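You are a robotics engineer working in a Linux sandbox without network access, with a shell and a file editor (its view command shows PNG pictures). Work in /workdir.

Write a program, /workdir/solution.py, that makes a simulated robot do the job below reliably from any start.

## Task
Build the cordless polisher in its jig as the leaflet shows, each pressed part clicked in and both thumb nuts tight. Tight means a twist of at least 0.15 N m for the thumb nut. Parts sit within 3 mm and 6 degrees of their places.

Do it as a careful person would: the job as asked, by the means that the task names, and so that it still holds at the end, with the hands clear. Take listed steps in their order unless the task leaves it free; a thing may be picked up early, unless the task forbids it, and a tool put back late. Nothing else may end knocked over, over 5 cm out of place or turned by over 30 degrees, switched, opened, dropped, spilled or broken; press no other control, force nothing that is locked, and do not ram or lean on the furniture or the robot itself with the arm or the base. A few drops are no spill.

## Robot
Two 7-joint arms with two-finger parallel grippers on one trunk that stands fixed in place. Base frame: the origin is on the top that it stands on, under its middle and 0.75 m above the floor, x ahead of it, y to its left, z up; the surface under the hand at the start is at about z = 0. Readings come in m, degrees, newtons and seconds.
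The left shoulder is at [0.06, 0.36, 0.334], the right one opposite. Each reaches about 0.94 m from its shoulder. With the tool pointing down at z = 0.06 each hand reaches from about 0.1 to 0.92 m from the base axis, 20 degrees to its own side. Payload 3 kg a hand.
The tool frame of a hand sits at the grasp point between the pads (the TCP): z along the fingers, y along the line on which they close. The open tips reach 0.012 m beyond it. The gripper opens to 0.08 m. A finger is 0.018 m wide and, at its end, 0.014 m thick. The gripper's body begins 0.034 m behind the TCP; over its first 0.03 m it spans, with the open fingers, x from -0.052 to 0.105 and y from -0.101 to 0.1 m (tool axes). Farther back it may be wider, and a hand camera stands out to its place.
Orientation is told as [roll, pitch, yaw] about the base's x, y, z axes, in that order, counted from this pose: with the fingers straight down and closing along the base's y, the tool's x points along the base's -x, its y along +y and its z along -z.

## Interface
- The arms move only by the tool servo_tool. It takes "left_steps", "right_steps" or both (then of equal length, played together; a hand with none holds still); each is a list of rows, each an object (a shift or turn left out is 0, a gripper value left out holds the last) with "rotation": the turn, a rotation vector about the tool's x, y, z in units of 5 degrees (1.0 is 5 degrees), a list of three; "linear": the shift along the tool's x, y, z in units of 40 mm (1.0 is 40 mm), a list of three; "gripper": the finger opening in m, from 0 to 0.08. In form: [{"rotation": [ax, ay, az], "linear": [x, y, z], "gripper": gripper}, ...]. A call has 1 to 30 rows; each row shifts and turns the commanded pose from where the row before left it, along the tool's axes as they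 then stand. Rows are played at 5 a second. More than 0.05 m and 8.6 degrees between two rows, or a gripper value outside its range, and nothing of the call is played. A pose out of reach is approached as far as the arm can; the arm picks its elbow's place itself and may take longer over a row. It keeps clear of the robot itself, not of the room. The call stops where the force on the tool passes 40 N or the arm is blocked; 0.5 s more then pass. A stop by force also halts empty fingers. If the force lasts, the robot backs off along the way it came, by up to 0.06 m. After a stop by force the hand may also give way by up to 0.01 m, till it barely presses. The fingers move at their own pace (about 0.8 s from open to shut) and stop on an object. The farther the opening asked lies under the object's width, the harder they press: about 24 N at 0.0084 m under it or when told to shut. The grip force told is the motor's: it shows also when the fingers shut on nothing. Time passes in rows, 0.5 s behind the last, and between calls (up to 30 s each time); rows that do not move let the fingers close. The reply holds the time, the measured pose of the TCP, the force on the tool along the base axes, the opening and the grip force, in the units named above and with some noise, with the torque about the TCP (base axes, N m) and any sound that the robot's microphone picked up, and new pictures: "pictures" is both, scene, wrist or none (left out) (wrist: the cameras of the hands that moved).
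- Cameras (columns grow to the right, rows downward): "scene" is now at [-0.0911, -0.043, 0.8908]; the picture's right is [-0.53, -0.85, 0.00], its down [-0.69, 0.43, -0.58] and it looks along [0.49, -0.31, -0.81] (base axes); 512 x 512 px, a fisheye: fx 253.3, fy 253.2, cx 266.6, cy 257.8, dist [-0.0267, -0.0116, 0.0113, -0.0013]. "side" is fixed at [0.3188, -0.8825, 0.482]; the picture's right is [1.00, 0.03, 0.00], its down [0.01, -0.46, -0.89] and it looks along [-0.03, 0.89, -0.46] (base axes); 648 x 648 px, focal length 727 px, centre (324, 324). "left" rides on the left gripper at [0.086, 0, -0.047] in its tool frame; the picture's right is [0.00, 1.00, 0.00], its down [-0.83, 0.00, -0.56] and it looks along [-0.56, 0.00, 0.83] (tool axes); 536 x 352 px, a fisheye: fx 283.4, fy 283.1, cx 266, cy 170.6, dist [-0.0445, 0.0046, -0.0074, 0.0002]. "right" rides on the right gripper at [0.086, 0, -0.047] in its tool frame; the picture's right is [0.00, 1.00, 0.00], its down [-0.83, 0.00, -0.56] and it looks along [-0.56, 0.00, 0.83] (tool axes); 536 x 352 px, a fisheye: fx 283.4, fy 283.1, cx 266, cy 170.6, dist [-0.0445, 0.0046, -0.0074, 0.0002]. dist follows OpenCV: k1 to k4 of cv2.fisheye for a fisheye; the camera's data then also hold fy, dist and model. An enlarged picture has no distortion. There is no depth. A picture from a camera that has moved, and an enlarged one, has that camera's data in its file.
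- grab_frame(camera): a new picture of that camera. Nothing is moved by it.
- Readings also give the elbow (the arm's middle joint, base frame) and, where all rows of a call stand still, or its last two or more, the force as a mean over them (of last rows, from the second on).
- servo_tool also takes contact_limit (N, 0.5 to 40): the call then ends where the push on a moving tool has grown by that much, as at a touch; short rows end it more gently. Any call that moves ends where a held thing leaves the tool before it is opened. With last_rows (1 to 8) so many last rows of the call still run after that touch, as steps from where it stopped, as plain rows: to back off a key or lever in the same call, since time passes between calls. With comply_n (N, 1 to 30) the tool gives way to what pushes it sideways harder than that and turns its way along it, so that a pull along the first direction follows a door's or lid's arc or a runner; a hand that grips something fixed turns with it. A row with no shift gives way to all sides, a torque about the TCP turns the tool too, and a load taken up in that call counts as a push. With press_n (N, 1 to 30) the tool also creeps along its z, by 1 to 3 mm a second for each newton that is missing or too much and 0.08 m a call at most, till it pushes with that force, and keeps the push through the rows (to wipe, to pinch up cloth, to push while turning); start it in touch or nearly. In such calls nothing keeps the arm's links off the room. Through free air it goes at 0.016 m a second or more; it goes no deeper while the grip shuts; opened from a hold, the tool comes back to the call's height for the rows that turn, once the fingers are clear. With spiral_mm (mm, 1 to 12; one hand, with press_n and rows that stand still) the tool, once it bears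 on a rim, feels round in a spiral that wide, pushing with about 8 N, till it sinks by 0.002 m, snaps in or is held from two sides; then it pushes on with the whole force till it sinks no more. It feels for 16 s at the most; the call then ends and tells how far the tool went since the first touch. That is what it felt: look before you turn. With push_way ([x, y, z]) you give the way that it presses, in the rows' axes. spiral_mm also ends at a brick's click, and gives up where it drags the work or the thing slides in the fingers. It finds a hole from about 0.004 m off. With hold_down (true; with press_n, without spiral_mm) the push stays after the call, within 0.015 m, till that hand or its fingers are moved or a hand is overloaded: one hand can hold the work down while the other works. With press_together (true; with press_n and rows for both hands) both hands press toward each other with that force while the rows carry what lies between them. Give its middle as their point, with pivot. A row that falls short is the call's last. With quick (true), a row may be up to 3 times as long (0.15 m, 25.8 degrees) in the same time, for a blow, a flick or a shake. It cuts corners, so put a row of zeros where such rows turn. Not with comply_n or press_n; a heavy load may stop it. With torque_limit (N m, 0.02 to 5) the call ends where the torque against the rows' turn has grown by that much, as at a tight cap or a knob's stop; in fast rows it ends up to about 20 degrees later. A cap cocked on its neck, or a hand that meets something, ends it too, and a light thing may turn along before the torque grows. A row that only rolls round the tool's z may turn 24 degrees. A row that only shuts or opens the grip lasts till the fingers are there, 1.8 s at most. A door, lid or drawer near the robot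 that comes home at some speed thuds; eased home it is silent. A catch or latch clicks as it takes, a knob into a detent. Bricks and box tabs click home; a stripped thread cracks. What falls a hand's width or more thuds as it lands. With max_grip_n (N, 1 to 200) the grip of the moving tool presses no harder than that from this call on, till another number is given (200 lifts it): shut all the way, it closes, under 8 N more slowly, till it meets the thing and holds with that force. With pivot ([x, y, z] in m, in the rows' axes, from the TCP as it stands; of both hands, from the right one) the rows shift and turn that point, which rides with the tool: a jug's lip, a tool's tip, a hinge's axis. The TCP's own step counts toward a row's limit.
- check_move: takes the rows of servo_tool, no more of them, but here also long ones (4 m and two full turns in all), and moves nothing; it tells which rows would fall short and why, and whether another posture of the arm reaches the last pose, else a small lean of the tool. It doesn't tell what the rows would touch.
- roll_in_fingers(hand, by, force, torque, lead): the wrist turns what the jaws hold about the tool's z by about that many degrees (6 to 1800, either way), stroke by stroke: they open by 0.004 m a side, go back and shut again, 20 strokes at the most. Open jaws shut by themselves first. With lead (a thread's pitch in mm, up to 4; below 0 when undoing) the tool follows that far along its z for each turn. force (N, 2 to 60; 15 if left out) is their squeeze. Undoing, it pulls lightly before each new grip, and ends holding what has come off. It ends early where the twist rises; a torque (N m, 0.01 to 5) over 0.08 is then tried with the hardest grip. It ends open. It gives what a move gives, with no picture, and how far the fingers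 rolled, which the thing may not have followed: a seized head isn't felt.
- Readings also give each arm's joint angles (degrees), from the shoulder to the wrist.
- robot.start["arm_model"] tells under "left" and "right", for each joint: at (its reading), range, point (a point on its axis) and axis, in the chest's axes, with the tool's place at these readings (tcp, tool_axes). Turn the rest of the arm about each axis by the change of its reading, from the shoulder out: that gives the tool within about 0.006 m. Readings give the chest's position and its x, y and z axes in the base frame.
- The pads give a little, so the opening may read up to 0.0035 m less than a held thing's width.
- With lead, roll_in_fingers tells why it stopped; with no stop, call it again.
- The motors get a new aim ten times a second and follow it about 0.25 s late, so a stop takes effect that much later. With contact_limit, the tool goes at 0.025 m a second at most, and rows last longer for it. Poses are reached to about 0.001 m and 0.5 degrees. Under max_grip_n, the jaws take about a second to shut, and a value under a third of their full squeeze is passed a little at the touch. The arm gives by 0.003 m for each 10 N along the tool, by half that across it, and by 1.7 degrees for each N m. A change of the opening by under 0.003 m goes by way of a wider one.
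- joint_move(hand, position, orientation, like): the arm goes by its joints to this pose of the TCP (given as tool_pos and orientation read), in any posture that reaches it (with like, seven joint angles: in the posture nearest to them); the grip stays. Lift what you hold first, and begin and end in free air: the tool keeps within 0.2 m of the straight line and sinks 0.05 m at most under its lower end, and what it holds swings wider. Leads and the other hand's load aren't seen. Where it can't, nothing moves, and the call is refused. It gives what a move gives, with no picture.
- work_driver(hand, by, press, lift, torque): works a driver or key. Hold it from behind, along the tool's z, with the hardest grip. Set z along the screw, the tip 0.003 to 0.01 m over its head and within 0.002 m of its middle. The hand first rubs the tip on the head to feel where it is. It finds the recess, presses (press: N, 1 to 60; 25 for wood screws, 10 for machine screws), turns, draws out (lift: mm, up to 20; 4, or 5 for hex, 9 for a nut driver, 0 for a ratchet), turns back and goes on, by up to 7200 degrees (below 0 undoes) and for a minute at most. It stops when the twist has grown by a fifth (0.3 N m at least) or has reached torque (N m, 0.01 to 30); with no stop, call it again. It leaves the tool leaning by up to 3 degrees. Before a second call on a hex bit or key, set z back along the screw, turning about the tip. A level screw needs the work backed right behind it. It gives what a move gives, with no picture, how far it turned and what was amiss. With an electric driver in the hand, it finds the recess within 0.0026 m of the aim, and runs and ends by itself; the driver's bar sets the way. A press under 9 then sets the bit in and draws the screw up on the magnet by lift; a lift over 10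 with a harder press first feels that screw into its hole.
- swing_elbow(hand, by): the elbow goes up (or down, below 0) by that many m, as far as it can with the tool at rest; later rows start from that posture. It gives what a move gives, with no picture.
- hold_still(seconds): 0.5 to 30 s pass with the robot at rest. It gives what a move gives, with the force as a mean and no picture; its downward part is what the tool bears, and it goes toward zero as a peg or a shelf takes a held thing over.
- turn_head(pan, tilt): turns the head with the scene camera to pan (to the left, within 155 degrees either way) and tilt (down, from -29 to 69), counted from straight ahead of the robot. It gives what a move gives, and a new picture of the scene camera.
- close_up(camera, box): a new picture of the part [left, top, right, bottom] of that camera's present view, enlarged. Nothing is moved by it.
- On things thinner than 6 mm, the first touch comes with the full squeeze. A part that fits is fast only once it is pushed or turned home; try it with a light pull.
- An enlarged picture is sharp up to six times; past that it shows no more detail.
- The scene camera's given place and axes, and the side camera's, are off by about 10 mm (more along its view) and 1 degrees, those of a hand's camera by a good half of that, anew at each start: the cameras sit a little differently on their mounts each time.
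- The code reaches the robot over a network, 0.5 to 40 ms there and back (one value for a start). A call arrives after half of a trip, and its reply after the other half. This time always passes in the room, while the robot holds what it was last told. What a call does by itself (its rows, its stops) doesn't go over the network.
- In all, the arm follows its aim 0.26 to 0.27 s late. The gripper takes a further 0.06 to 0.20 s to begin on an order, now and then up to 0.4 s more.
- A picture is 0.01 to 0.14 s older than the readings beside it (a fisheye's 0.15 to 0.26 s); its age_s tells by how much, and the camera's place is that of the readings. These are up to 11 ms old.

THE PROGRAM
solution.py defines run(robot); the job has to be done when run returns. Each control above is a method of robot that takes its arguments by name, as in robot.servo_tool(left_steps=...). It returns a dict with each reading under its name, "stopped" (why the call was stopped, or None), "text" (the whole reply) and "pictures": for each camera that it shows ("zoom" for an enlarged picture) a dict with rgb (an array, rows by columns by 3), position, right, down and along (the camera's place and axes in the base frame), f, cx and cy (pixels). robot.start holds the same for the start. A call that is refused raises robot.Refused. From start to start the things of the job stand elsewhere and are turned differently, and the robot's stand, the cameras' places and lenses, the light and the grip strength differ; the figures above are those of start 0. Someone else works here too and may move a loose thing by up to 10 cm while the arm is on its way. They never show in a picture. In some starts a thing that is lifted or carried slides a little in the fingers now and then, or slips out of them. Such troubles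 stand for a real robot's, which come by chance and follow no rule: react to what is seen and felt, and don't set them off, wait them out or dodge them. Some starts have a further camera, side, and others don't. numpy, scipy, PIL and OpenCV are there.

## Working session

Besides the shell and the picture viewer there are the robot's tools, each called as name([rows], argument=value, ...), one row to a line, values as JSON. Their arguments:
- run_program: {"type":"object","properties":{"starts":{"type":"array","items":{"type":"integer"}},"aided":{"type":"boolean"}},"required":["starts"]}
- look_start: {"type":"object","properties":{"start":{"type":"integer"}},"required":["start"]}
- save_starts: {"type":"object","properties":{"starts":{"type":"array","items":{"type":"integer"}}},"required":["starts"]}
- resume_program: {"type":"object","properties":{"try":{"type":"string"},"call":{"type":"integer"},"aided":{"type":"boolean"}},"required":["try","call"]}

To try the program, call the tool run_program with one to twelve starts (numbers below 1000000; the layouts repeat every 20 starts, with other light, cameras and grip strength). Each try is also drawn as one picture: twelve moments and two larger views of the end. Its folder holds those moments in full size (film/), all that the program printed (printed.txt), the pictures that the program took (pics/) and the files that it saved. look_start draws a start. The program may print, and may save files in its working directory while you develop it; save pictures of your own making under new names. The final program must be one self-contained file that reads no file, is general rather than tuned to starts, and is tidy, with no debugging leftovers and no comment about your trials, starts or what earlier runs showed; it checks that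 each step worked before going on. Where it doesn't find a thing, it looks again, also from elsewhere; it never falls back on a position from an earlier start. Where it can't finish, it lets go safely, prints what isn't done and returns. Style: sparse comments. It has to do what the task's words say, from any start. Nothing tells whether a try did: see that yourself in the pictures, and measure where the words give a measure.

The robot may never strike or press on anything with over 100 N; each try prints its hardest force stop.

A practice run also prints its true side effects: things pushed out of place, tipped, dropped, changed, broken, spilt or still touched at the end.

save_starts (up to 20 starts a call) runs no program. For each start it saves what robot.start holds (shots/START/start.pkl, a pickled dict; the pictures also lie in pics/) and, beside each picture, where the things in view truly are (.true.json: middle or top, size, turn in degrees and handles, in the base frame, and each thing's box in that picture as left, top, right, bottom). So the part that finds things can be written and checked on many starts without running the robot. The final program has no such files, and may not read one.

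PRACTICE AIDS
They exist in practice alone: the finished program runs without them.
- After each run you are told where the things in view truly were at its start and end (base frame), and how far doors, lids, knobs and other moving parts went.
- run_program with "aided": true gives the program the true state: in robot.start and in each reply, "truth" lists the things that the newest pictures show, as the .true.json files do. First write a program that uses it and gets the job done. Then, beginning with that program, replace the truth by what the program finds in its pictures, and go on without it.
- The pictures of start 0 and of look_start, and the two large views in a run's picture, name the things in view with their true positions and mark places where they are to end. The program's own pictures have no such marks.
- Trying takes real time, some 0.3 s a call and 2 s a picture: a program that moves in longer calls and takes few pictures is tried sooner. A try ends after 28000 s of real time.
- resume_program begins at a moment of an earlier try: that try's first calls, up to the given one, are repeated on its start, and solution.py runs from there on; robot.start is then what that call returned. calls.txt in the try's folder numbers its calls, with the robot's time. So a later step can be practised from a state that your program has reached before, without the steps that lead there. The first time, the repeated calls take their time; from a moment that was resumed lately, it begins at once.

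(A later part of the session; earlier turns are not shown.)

run_program(starts=[94,95,96,97,98,99,100])

```text
start 94: the program ran to its end; ended at 980 s after 755 calls; force stops 0; side effects: none; picture: runs/056_start94/film.png
truly, at the start (base frame, m): ball bearing middle [0.307, 0.155, 0.012], turned -90.0 degrees; spindle bush middle [0.227, 0.215, 0.012], turned -90.0 degrees; motor middle [0.227, 0.285, 0.017], turned -90.0 degrees; battery pack middle [0.302, 0.355, 0.016], turned -90.0 degrees; top shell middle [0.316, -0.327, 0.018], turned -90.0 degrees; balance ring middle [0.227, 0.355, 0.012], turned -90.0 degrees; geared spindle middle [0.232, 0.155, 0.035], turned -90.0 degrees; speed control middle [0.307, 0.215, 0.028], turned -90.0 degrees; switch middle [0.307, 0.27, 0.028], turned -90.0 degrees; thumb nut middle [0.227, -0.21, 0.012], turned -90.0 degrees; thumb nut middle [0.227, -0.265, 0.012], turned -90.0 degrees; speed wheel middle [0.209, 0.06, 0.012], turned -90.0 degrees; power button middle [0.209, -0.12, 0.012], turned -90.0 degrees; backing plate middle [0.23, -0.345, 0.02], turned -90.0 degrees; polishing pad middle [0.23, -0.43, 0.017], turned -90.0 degrees; white helmet right vent slider middle [0.702, -0.182, 0.246], slid to -0.0 (shut 0.0, open 0.009)
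truly, at the end (base frame, m): ball bearing middle [0.273, 0.08, 0.016], turned 67.0 degrees; spindle bush middle [0.273, 0.08, 0.032], turned -151.0 degrees; motor middle [0.273, 0.038, 0.021], turned -90.0 degrees; battery pack middle [0.272, -0.108, 0.02], turned -90.0 degrees; top shell middle [0.273, -0.031, 0.031], turned -90.0 degrees; balance ring middle [0.273, 0.08, 0.049], turned -135.0 degrees; geared spindle middle [0.273, 0.08, 0.039], turned -9.0 degrees; speed control middle [0.272, -0.03, 0.032], turned -91.0 degrees; switch middle [0.272, -0.057, 0.032], turned -90.0 degrees; thumb nut middle [0.272, 0.001, 0.049], turned 49.0 degrees; thumb nut middle [0.272, -0.154, 0.049], turned 99.0 degrees; speed wheel middle [0.272, -0.03, 0.05], turned 17.0 degrees; power button middle [0.272, -0.057, 0.051], turned -15.0 degrees; backing plate middle [0.273, 0.08, 0.07], turned -44.0 degrees; polishing pad middle [0.273, 0.08, 0.089], turned -30.0 degrees; polisher housing middle [0.272, -0.03, 0.03], turned -90.0 degrees
truly, parts that move: white helmet right vent slider slides from 0 (shut) to 9 (open) mm: -0 at the start, -0 to -0 on the way, -0 at the end; red helmet right vent slider slides from 0 (shut) to 9 (open) mm: -0 at the start, -0 to -0 on the way, -0 at the end
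ball bearing: the fingers did not close on the ball bearing
geared spindle: the geared spindle has turned in the fingers
second thumb nut: stopped in row 12 (left hand): the held thing left the tool; the commanded pose is now the measured one

start 95: the program ran to its end; ended at 1258 s after 1087 calls; force stops 0; side effects: none; picture: runs/056_start95/film.png
truly, at the start (base frame, m): ball bearing middle [0.307, 0.155, 0.012], turned -90.0 degrees; spindle bush middle [0.227, 0.215, 0.012], turned -90.0 degrees; motor middle [0.227, 0.285, 0.017], turned -90.0 degrees; battery pack middle [0.302, 0.355, 0.016], turned -90.0 degrees; top shell middle [0.316, -0.327, 0.018], turned -90.0 degrees; balance ring middle [0.227, 0.355, 0.012], turned -90.0 degrees; geared spindle middle [0.232, 0.155, 0.035], turned -90.0 degrees; speed control middle [0.307, 0.215, 0.028], turned -90.0 degrees; switch middle [0.307, 0.27, 0.028], turned -90.0 degrees; thumb nut middle [0.227, -0.21, 0.012], turned -90.0 degrees; thumb nut middle [0.227, -0.265, 0.012], turned -90.0 degrees; speed wheel middle [0.209, 0.06, 0.012], turned -90.0 degrees; power button middle [0.209, -0.12, 0.012], turned -90.0 degrees; backing plate middle [0.23, -0.345, 0.02], turned -90.0 degrees; polishing pad middle [0.23, -0.43, 0.017], turned -90.0 degrees; white helmet right vent slider middle [0.702, -0.182, 0.246], slid to -0.0 (shut 0.0, open 0.009)
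truly, at the end (base frame, m): ball bearing middle [0.272, 0.08, 0.016], turned 46.0 degrees; spindle bush middle [0.271, 0.08, 0.032], turned -155.0 degrees; motor middle [0.271, 0.039, 0.021], turned -90.0 degrees; battery pack middle [0.272, -0.107, 0.02], turned -90.0 degrees; top shell middle [0.272, -0.03, 0.031], turned -90.0 degrees; balance ring middle [0.271, 0.08, 0.049], turned -151.0 degrees; geared spindle middle [0.271, 0.08, 0.039], turned -122.0 degrees; speed control middle [0.272, -0.03, 0.032], turned -90.0 degrees; switch middle [0.272, -0.057, 0.032], turned -90.0 degrees; thumb nut middle [0.272, 0.001, 0.049], turned 48.0 degrees; thumb nut middle [0.272, -0.154, 0.049], turned 26.0 degrees; speed wheel middle [0.272, -0.03, 0.05], turned 16.0 degrees; power button middle [0.272, -0.057, 0.051], turned -12.0 degrees; backing plate middle [0.271, 0.08, 0.07], turned -176.0 degrees; polishing pad middle [0.271, 0.08, 0.089], turned -31.0 degrees; polisher housing middle [0.272, -0.03, 0.03], turned -90.0 degrees
truly, parts that move: white helmet right vent slider slides from 0 (shut) to 9 (open) mm: -0 at the start, -0 to -0 on the way, -0 at the end; red helmet right vent slider slides from 0 (shut) to 9 (open) mm: -0 at the start, -0 to -0 on the way, -0 at the end
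backing plate: the backing plate is not in its place
backing plate: the backing plate is not in its place
backing plate: the backing plate is not in its place
backing plate: the part under the backing plate has come loose
backing plate: the fingers did not close on the backing plate
backing plate: the backing plate is not in its place
backing plate: the backing plate has to be set down and taken afresh
backing plate: the geared spindle under it popped loose

start 96: the program ran to its end; ended at 959 s after 801 calls; force stops 0; side effects: none; picture: runs/056_start96/film.png
truly, at the start (base frame, m): ball bearing middle [0.307, 0.155, 0.012], turned -90.0 degrees; spindle bush middle [0.227, 0.215, 0.012], turned -90.0 degrees; motor middle [0.227, 0.285, 0.017], turned -90.0 degrees; battery pack middle [0.302, 0.355, 0.016], turned -90.0 degrees; top shell middle [0.316, -0.327, 0.018], turned -90.0 degrees; balance ring middle [0.227, 0.355, 0.012], turned -90.0 degrees; geared spindle middle [0.232, 0.155, 0.035], turned -90.0 degrees; speed control middle [0.307, 0.215, 0.028], turned -90.0 degrees; switch middle [0.307, 0.27, 0.028], turned -90.0 degrees; thumb nut middle [0.227, -0.21, 0.012], turned -90.0 degrees; thumb nut middle [0.227, -0.265, 0.012], turned -90.0 degrees; speed wheel middle [0.209, 0.06, 0.012], turned -90.0 degrees; power button middle [0.209, -0.12, 0.012], turned -90.0 degrees; backing plate middle [0.23, -0.345, 0.02], turned -90.0 degrees; polishing pad middle [0.23, -0.43, 0.017], turned -90.0 degrees; red helmet right vent slider middle [0.643, 0.419, 0.207], slid to -0.0 (shut 0.0, open 0.009)
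truly, at the end (base frame, m): ball bearing middle [0.273, 0.08, 0.016], turned 45.0 degrees; spindle bush middle [0.272, 0.079, 0.032], turned -155.0 degrees; motor middle [0.273, 0.037, 0.021], turned -90.0 degrees; battery pack middle [0.272, -0.108, 0.02], turned -90.0 degrees; top shell middle [0.273, -0.031, 0.031], turned -90.0 degrees; balance ring middle [0.273, 0.08, 0.049], turned -158.0 degrees; geared spindle middle [0.272, 0.08, 0.039], turned -121.0 degrees; speed control middle [0.272, -0.03, 0.032], turned -90.0 degrees; switch middle [0.272, -0.057, 0.033], turned -91.0 degrees; thumb nut middle [0.272, 0.001, 0.049], turned 52.0 degrees; thumb nut middle [0.272, -0.154, 0.049], turned 40.0 degrees; speed wheel middle [0.272, -0.03, 0.05], turned 16.0 degrees; power button middle [0.272, -0.057, 0.052], turned -16.0 degrees; backing plate middle [0.272, 0.08, 0.07], turned -44.0 degrees; polishing pad middle [0.272, 0.08, 0.089], turned -31.0 degrees; polisher housing middle [0.272, -0.03, 0.03], turned -90.0 degrees
truly, parts that move: red helmet right vent slider slides from 0 (shut) to 9 (open) mm: -0 at the start, -0 to -0 on the way, -0 at the end; white helmet right vent slider slides from 0 (shut) to 9 (open) mm: -0 at the start, -0 to -0 on the way, -0 at the end
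speed wheel: the speed wheel is not in its place
speed wheel: the speed wheel has to be stood up elsewhere

start 97: the program ran to its end; ended at 3364 s after 1423 calls; force stops 0; side effects: none; picture: runs/056_start97/film.png
truly, at the start (base frame, m): ball bearing middle [0.307, 0.155, 0.012], turned -90.0 degrees; spindle bush middle [0.227, 0.215, 0.012], turned -90.0 degrees; motor middle [0.227, 0.285, 0.017], turned -90.0 degrees; battery pack middle [0.302, 0.355, 0.016], turned -90.0 degrees; top shell middle [0.316, -0.327, 0.018], turned -90.0 degrees; balance ring middle [0.227, 0.355, 0.012], turned -90.0 degrees; geared spindle middle [0.232, 0.155, 0.035], turned -90.0 degrees; speed control middle [0.307, 0.215, 0.028], turned -90.0 degrees; switch middle [0.307, 0.27, 0.028], turned -90.0 degrees; thumb nut middle [0.227, -0.21, 0.012], turned -90.0 degrees; thumb nut middle [0.227, -0.265, 0.012], turned -90.0 degrees; speed wheel middle [0.209, 0.06, 0.012], turned -90.0 degrees; power button middle [0.209, -0.12, 0.012], turned -90.0 degrees; backing plate middle [0.23, -0.345, 0.02], turned -90.0 degrees; polishing pad middle [0.23, -0.43, 0.017], turned -90.0 degrees; white helmet right vent slider middle [0.702, -0.182, 0.246], slid to -0.0 (shut 0.0, open 0.009)
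truly, at the end (base frame, m): ball bearing middle [0.272, 0.08, 0.016], turned 45.0 degrees; spindle bush middle [0.272, 0.08, 0.032], turned -155.0 degrees; motor middle [0.271, 0.038, 0.021], turned -90.0 degrees; battery pack middle [0.271, -0.108, 0.02], turned -90.0 degrees; top shell middle [0.272, -0.029, 0.031], turned -90.0 degrees; balance ring middle [0.227, 0.355, 0.012], turned -90.0 degrees; geared spindle middle [0.272, 0.08, 0.039], turned -121.0 degrees; speed control middle [0.272, -0.03, 0.032], turned -90.0 degrees; switch middle [0.272, -0.057, 0.032], turned -90.0 degrees; thumb nut middle [0.272, 0.001, 0.049], turned 52.0 degrees; thumb nut middle [0.271, -0.155, 0.049], turned -112.0 degrees; speed wheel middle [0.209, 0.06, 0.012], turned -90.0 degrees; power button middle [0.209, -0.12, 0.012], turned -90.0 degrees; backing plate middle [0.23, -0.345, 0.02], turned -90.0 degrees; polishing pad middle [0.23, -0.43, 0.017], turned -90.0 degrees; polisher housing middle [0.272, -0.03, 0.03], turned -90.0 degrees
truly, parts that move: white helmet right vent slider slides from 0 (shut) to 9 (open) mm: -0 at the start, -0 to -0 on the way, -0 at the end; red helmet visor turns from 0 (shut) to 75 (open) degrees: 39.6 at the start, 39.6 to 39.6 on the way, 39.6 at the end
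second thumb nut: stopped in row 21 (left hand): the held thing left the tool; the commanded pose is now the measured one
second thumb nut: the second thumb nut did not get tight
second thumb nut: the second thumb nut did not get tight
second thumb nut: the second thumb nut did not get tight
second thumb nut: the second thumb nut did not get tight
second thumb nut: the second thumb nut did not get tight
second thumb nut: the second thumb nut did not get tight
second thumb nut: the second thumb nut did not get tight
second thumb nut: the second thumb nut did not get tight
second thumb nut: the second thumb nut did not get tight
Stopped: the second thumb nut did not get tight
Not done: second thumb nut, power button, speed wheel, balance ring, backing plate, polishing pad

start 98: the program ran to its end; ended at 859 s after 686 calls; force stops 0; side effects: none; picture: runs/056_start98/film.png
truly, at the start (base frame, m): ball bearing middle [0.307, 0.155, 0.012], turned -90.0 degrees; spindle bush middle [0.227, 0.215, 0.012], turned -90.0 degrees; motor middle [0.227, 0.285, 0.017], turned -90.0 degrees; battery pack middle [0.302, 0.355, 0.016], turned -90.0 degrees; top shell middle [0.316, -0.327, 0.018], turned -90.0 degrees; balance ring middle [0.227, 0.355, 0.012], turned -90.0 degrees; geared spindle middle [0.232, 0.155, 0.035], turned -90.0 degrees; speed control middle [0.307, 0.215, 0.028], turned -90.0 degrees; switch middle [0.307, 0.27, 0.028], turned -90.0 degrees; thumb nut middle [0.227, -0.21, 0.012], turned -90.0 degrees; thumb nut middle [0.227, -0.265, 0.012], turned -90.0 degrees; speed wheel middle [0.209, 0.06, 0.012], turned -90.0 degrees; power button middle [0.209, -0.12, 0.012], turned -90.0 degrees; backing plate middle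 [0.23, -0.345, 0.02], turned -90.0 degrees; polishing pad middle [0.23, -0.43, 0.017], turned -90.0 degrees; red helmet right vent slider middle [0.643, 0.419, 0.207], slid to -0.0 (shut 0.0, open 0.009)
truly, at the end (base frame, m): ball bearing middle [0.273, 0.08, 0.016], turned 47.0 degrees; spindle bush middle [0.273, 0.08, 0.032], turned -156.0 degrees; motor middle [0.272, 0.038, 0.021], turned -91.0 degrees; battery pack middle [0.272, -0.108, 0.02], turned -90.0 degrees; top shell middle [0.272, -0.03, 0.031], turned -90.0 degrees; balance ring middle [0.273, 0.079, 0.049], turned -157.0 degrees; geared spindle middle [0.273, 0.08, 0.039], turned -120.0 degrees; speed control middle [0.272, -0.03, 0.032], turned -90.0 degrees; switch middle [0.272, -0.057, 0.032], turned -91.0 degrees; thumb nut middle [0.272, 0.001, 0.049], turned 52.0 degrees; thumb nut middle [0.271, -0.154, 0.049], turned 51.0 degrees; speed wheel middle [0.272, -0.03, 0.05], turned 15.0 degrees; power button middle [0.272, -0.057, 0.051], turned -13.0 degrees; backing plate middle [0.273, 0.08, 0.07], turned -45.0 degrees; polishing pad middle [0.273, 0.08, 0.089], turned -31.0 degrees; polisher housing middle [0.272, -0.03, 0.03], turned -90.0 degrees
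truly, parts that move: red helmet right vent slider slides from 0 (shut) to 9 (open) mm: -0 at the start, -0 to -0 on the way, -0 at the end; white helmet right vent slider slides from 0 (shut) to 9 (open) mm: -0 at the start, -0 to -0 on the way, -0 at the end

start 99: the program ran to its end; ended at 901 s after 733 calls; force stops 0; side effects: none; picture: runs/056_start99/film.png
truly, at the start (base frame, m): ball bearing middle [0.307, 0.155, 0.012], turned -90.0 degrees; spindle bush middle [0.227, 0.215, 0.012], turned -90.0 degrees; motor middle [0.227, 0.285, 0.017], turned -90.0 degrees; battery pack middle [0.302, 0.355, 0.016], turned -90.0 degrees; top shell middle [0.316, -0.327, 0.018], turned -90.0 degrees; balance ring middle [0.227, 0.355, 0.012], turned -90.0 degrees; geared spindle middle [0.232, 0.155, 0.035], turned -90.0 degrees; speed control middle [0.307, 0.215, 0.028], turned -90.0 degrees; switch middle [0.307, 0.27, 0.028], turned -90.0 degrees; thumb nut middle [0.227, -0.21, 0.012], turned -90.0 degrees; thumb nut middle [0.227, -0.265, 0.012], turned -90.0 degrees; speed wheel middle [0.209, 0.06, 0.012], turned -90.0 degrees; power button middle [0.209, -0.12, 0.012], turned -90.0 degrees; backing plate middle [0.23, -0.345, 0.02], turned -90.0 degrees; polishing pad middle [0.23, -0.43, 0.017], turned -90.0 degrees; white helmet right vent slider middle [0.702, -0.182, 0.246], slid to -0.0 (shut 0.0, open 0.009)
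truly, at the end (base frame, m): ball bearing middle [0.272, 0.08, 0.016], turned 46.0 degrees; spindle bush middle [0.272, 0.08, 0.032], turned -89.0 degrees; motor middle [0.273, 0.038, 0.021], turned -90.0 degrees; battery pack middle [0.271, -0.108, 0.02], turned -90.0 degrees; top shell middle [0.272, -0.031, 0.031], turned -90.0 degrees; balance ring middle [0.272, 0.08, 0.049], turned -150.0 degrees; geared spindle middle [0.272, 0.08, 0.039], turned -120.0 degrees; speed control middle [0.272, -0.03, 0.032], turned -90.0 degrees; switch middle [0.272, -0.057, 0.032], turned -90.0 degrees; thumb nut middle [0.272, 0.001, 0.049], turned 51.0 degrees; thumb nut middle [0.272, -0.154, 0.049], turned 40.0 degrees; speed wheel middle [0.272, -0.03, 0.05], turned 15.0 degrees; power button middle [0.272, -0.057, 0.051], turned -14.0 degrees; backing plate middle [0.272, 0.08, 0.07], turned -45.0 degrees; polishing pad middle [0.272, 0.08, 0.089], turned -30.0 degrees; polisher housing middle [0.272, -0.03, 0.03], turned -90.0 degrees
truly, parts that move: white helmet right vent slider slides from 0 (shut) to 9 (open) mm: -0 at the start, -0 to -0 on the way, -0 at the end; red helmet visor turns from 0 (shut) to 75 (open) degrees: 39.6 at the start, 39.6 to 39.6 on the way, 39.6 at the end
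spindle bush: the fingers did not close on the spindle bush
speed control: stopped in row 4 (right hand): the held thing left the tool; the commanded pose is now the measured one

start 100: the program ran to its end; ended at 878 s after 684 calls; force stops 0; side effects: none; picture: runs/056_start100/film.png
truly, at the start (base frame, m): ball bearing middle [0.307, 0.155, 0.012], turned -90.0 degrees; spindle bush middle [0.227, 0.215, 0.012], turned -90.0 degrees; motor middle [0.227, 0.285, 0.017], turned -90.0 degrees; battery pack middle [0.302, 0.355, 0.016], turned -90.0 degrees; top shell middle [0.316, -0.327, 0.018], turned -90.0 degrees; balance ring middle [0.227, 0.355, 0.012], turned -90.0 degrees; geared spindle middle [0.232, 0.155, 0.035], turned -90.0 degrees; speed control middle [0.307, 0.215, 0.028], turned -90.0 degrees; switch middle [0.307, 0.27, 0.028], turned -90.0 degrees; thumb nut middle [0.227, -0.21, 0.012], turned -90.0 degrees; thumb nut middle [0.227, -0.265, 0.012], turned -90.0 degrees; speed wheel middle [0.209, 0.06, 0.012], turned -90.0 degrees; power button middle [0.209, -0.12, 0.012], turned -90.0 degrees; backing plate middle [0.23, -0.345, 0.02], turned -90.0 degrees; polishing pad middle [0.23, -0.43, 0.017], turned -90.0 degrees; white helmet right vent slider middle [0.702, -0.182, 0.246], slid to -0.0 (shut 0.0, open 0.009)
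truly, at the end (base frame, m): ball bearing middle [0.272, 0.079, 0.016], turned 44.0 degrees; spindle bush middle [0.272, 0.079, 0.032], turned -156.0 degrees; motor middle [0.273, 0.037, 0.021], turned -90.0 degrees; battery pack middle [0.272, -0.109, 0.02], turned -90.0 degrees; top shell middle [0.272, -0.031, 0.031], turned -90.0 degrees; balance ring middle [0.272, 0.079, 0.049], turned -158.0 degrees; geared spindle middle [0.272, 0.079, 0.039], turned -121.0 degrees; speed control middle [0.272, -0.031, 0.032], turned -91.0 degrees; switch middle [0.272, -0.058, 0.032], turned -90.0 degrees; thumb nut middle [0.272, 0.0, 0.049], turned 38.0 degrees; thumb nut middle [0.271, -0.155, 0.049], turned 63.0 degrees; speed wheel middle [0.272, -0.031, 0.05], turned 17.0 degrees; power button middle [0.272, -0.058, 0.051], turned -14.0 degrees; backing plate middle [0.272, 0.079, 0.07], turned -44.0 degrees; polishing pad middle [0.272, 0.079, 0.089], turned -31.0 degrees; polisher housing middle [0.272, -0.031, 0.03], turned -90.0 degrees
truly, parts that move: white helmet right vent slider slides from 0 (shut) to 9 (open) mm: -0 at the start, -0 to -0 on the way, -0 at the end; red helmet visor turns from 0 (shut) to 75 (open) degrees: 39.6 at the start, 39.6 to 39.6 on the way, 39.6 at the end
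second thumb nut: the fingers did not close on the second thumb nut
```

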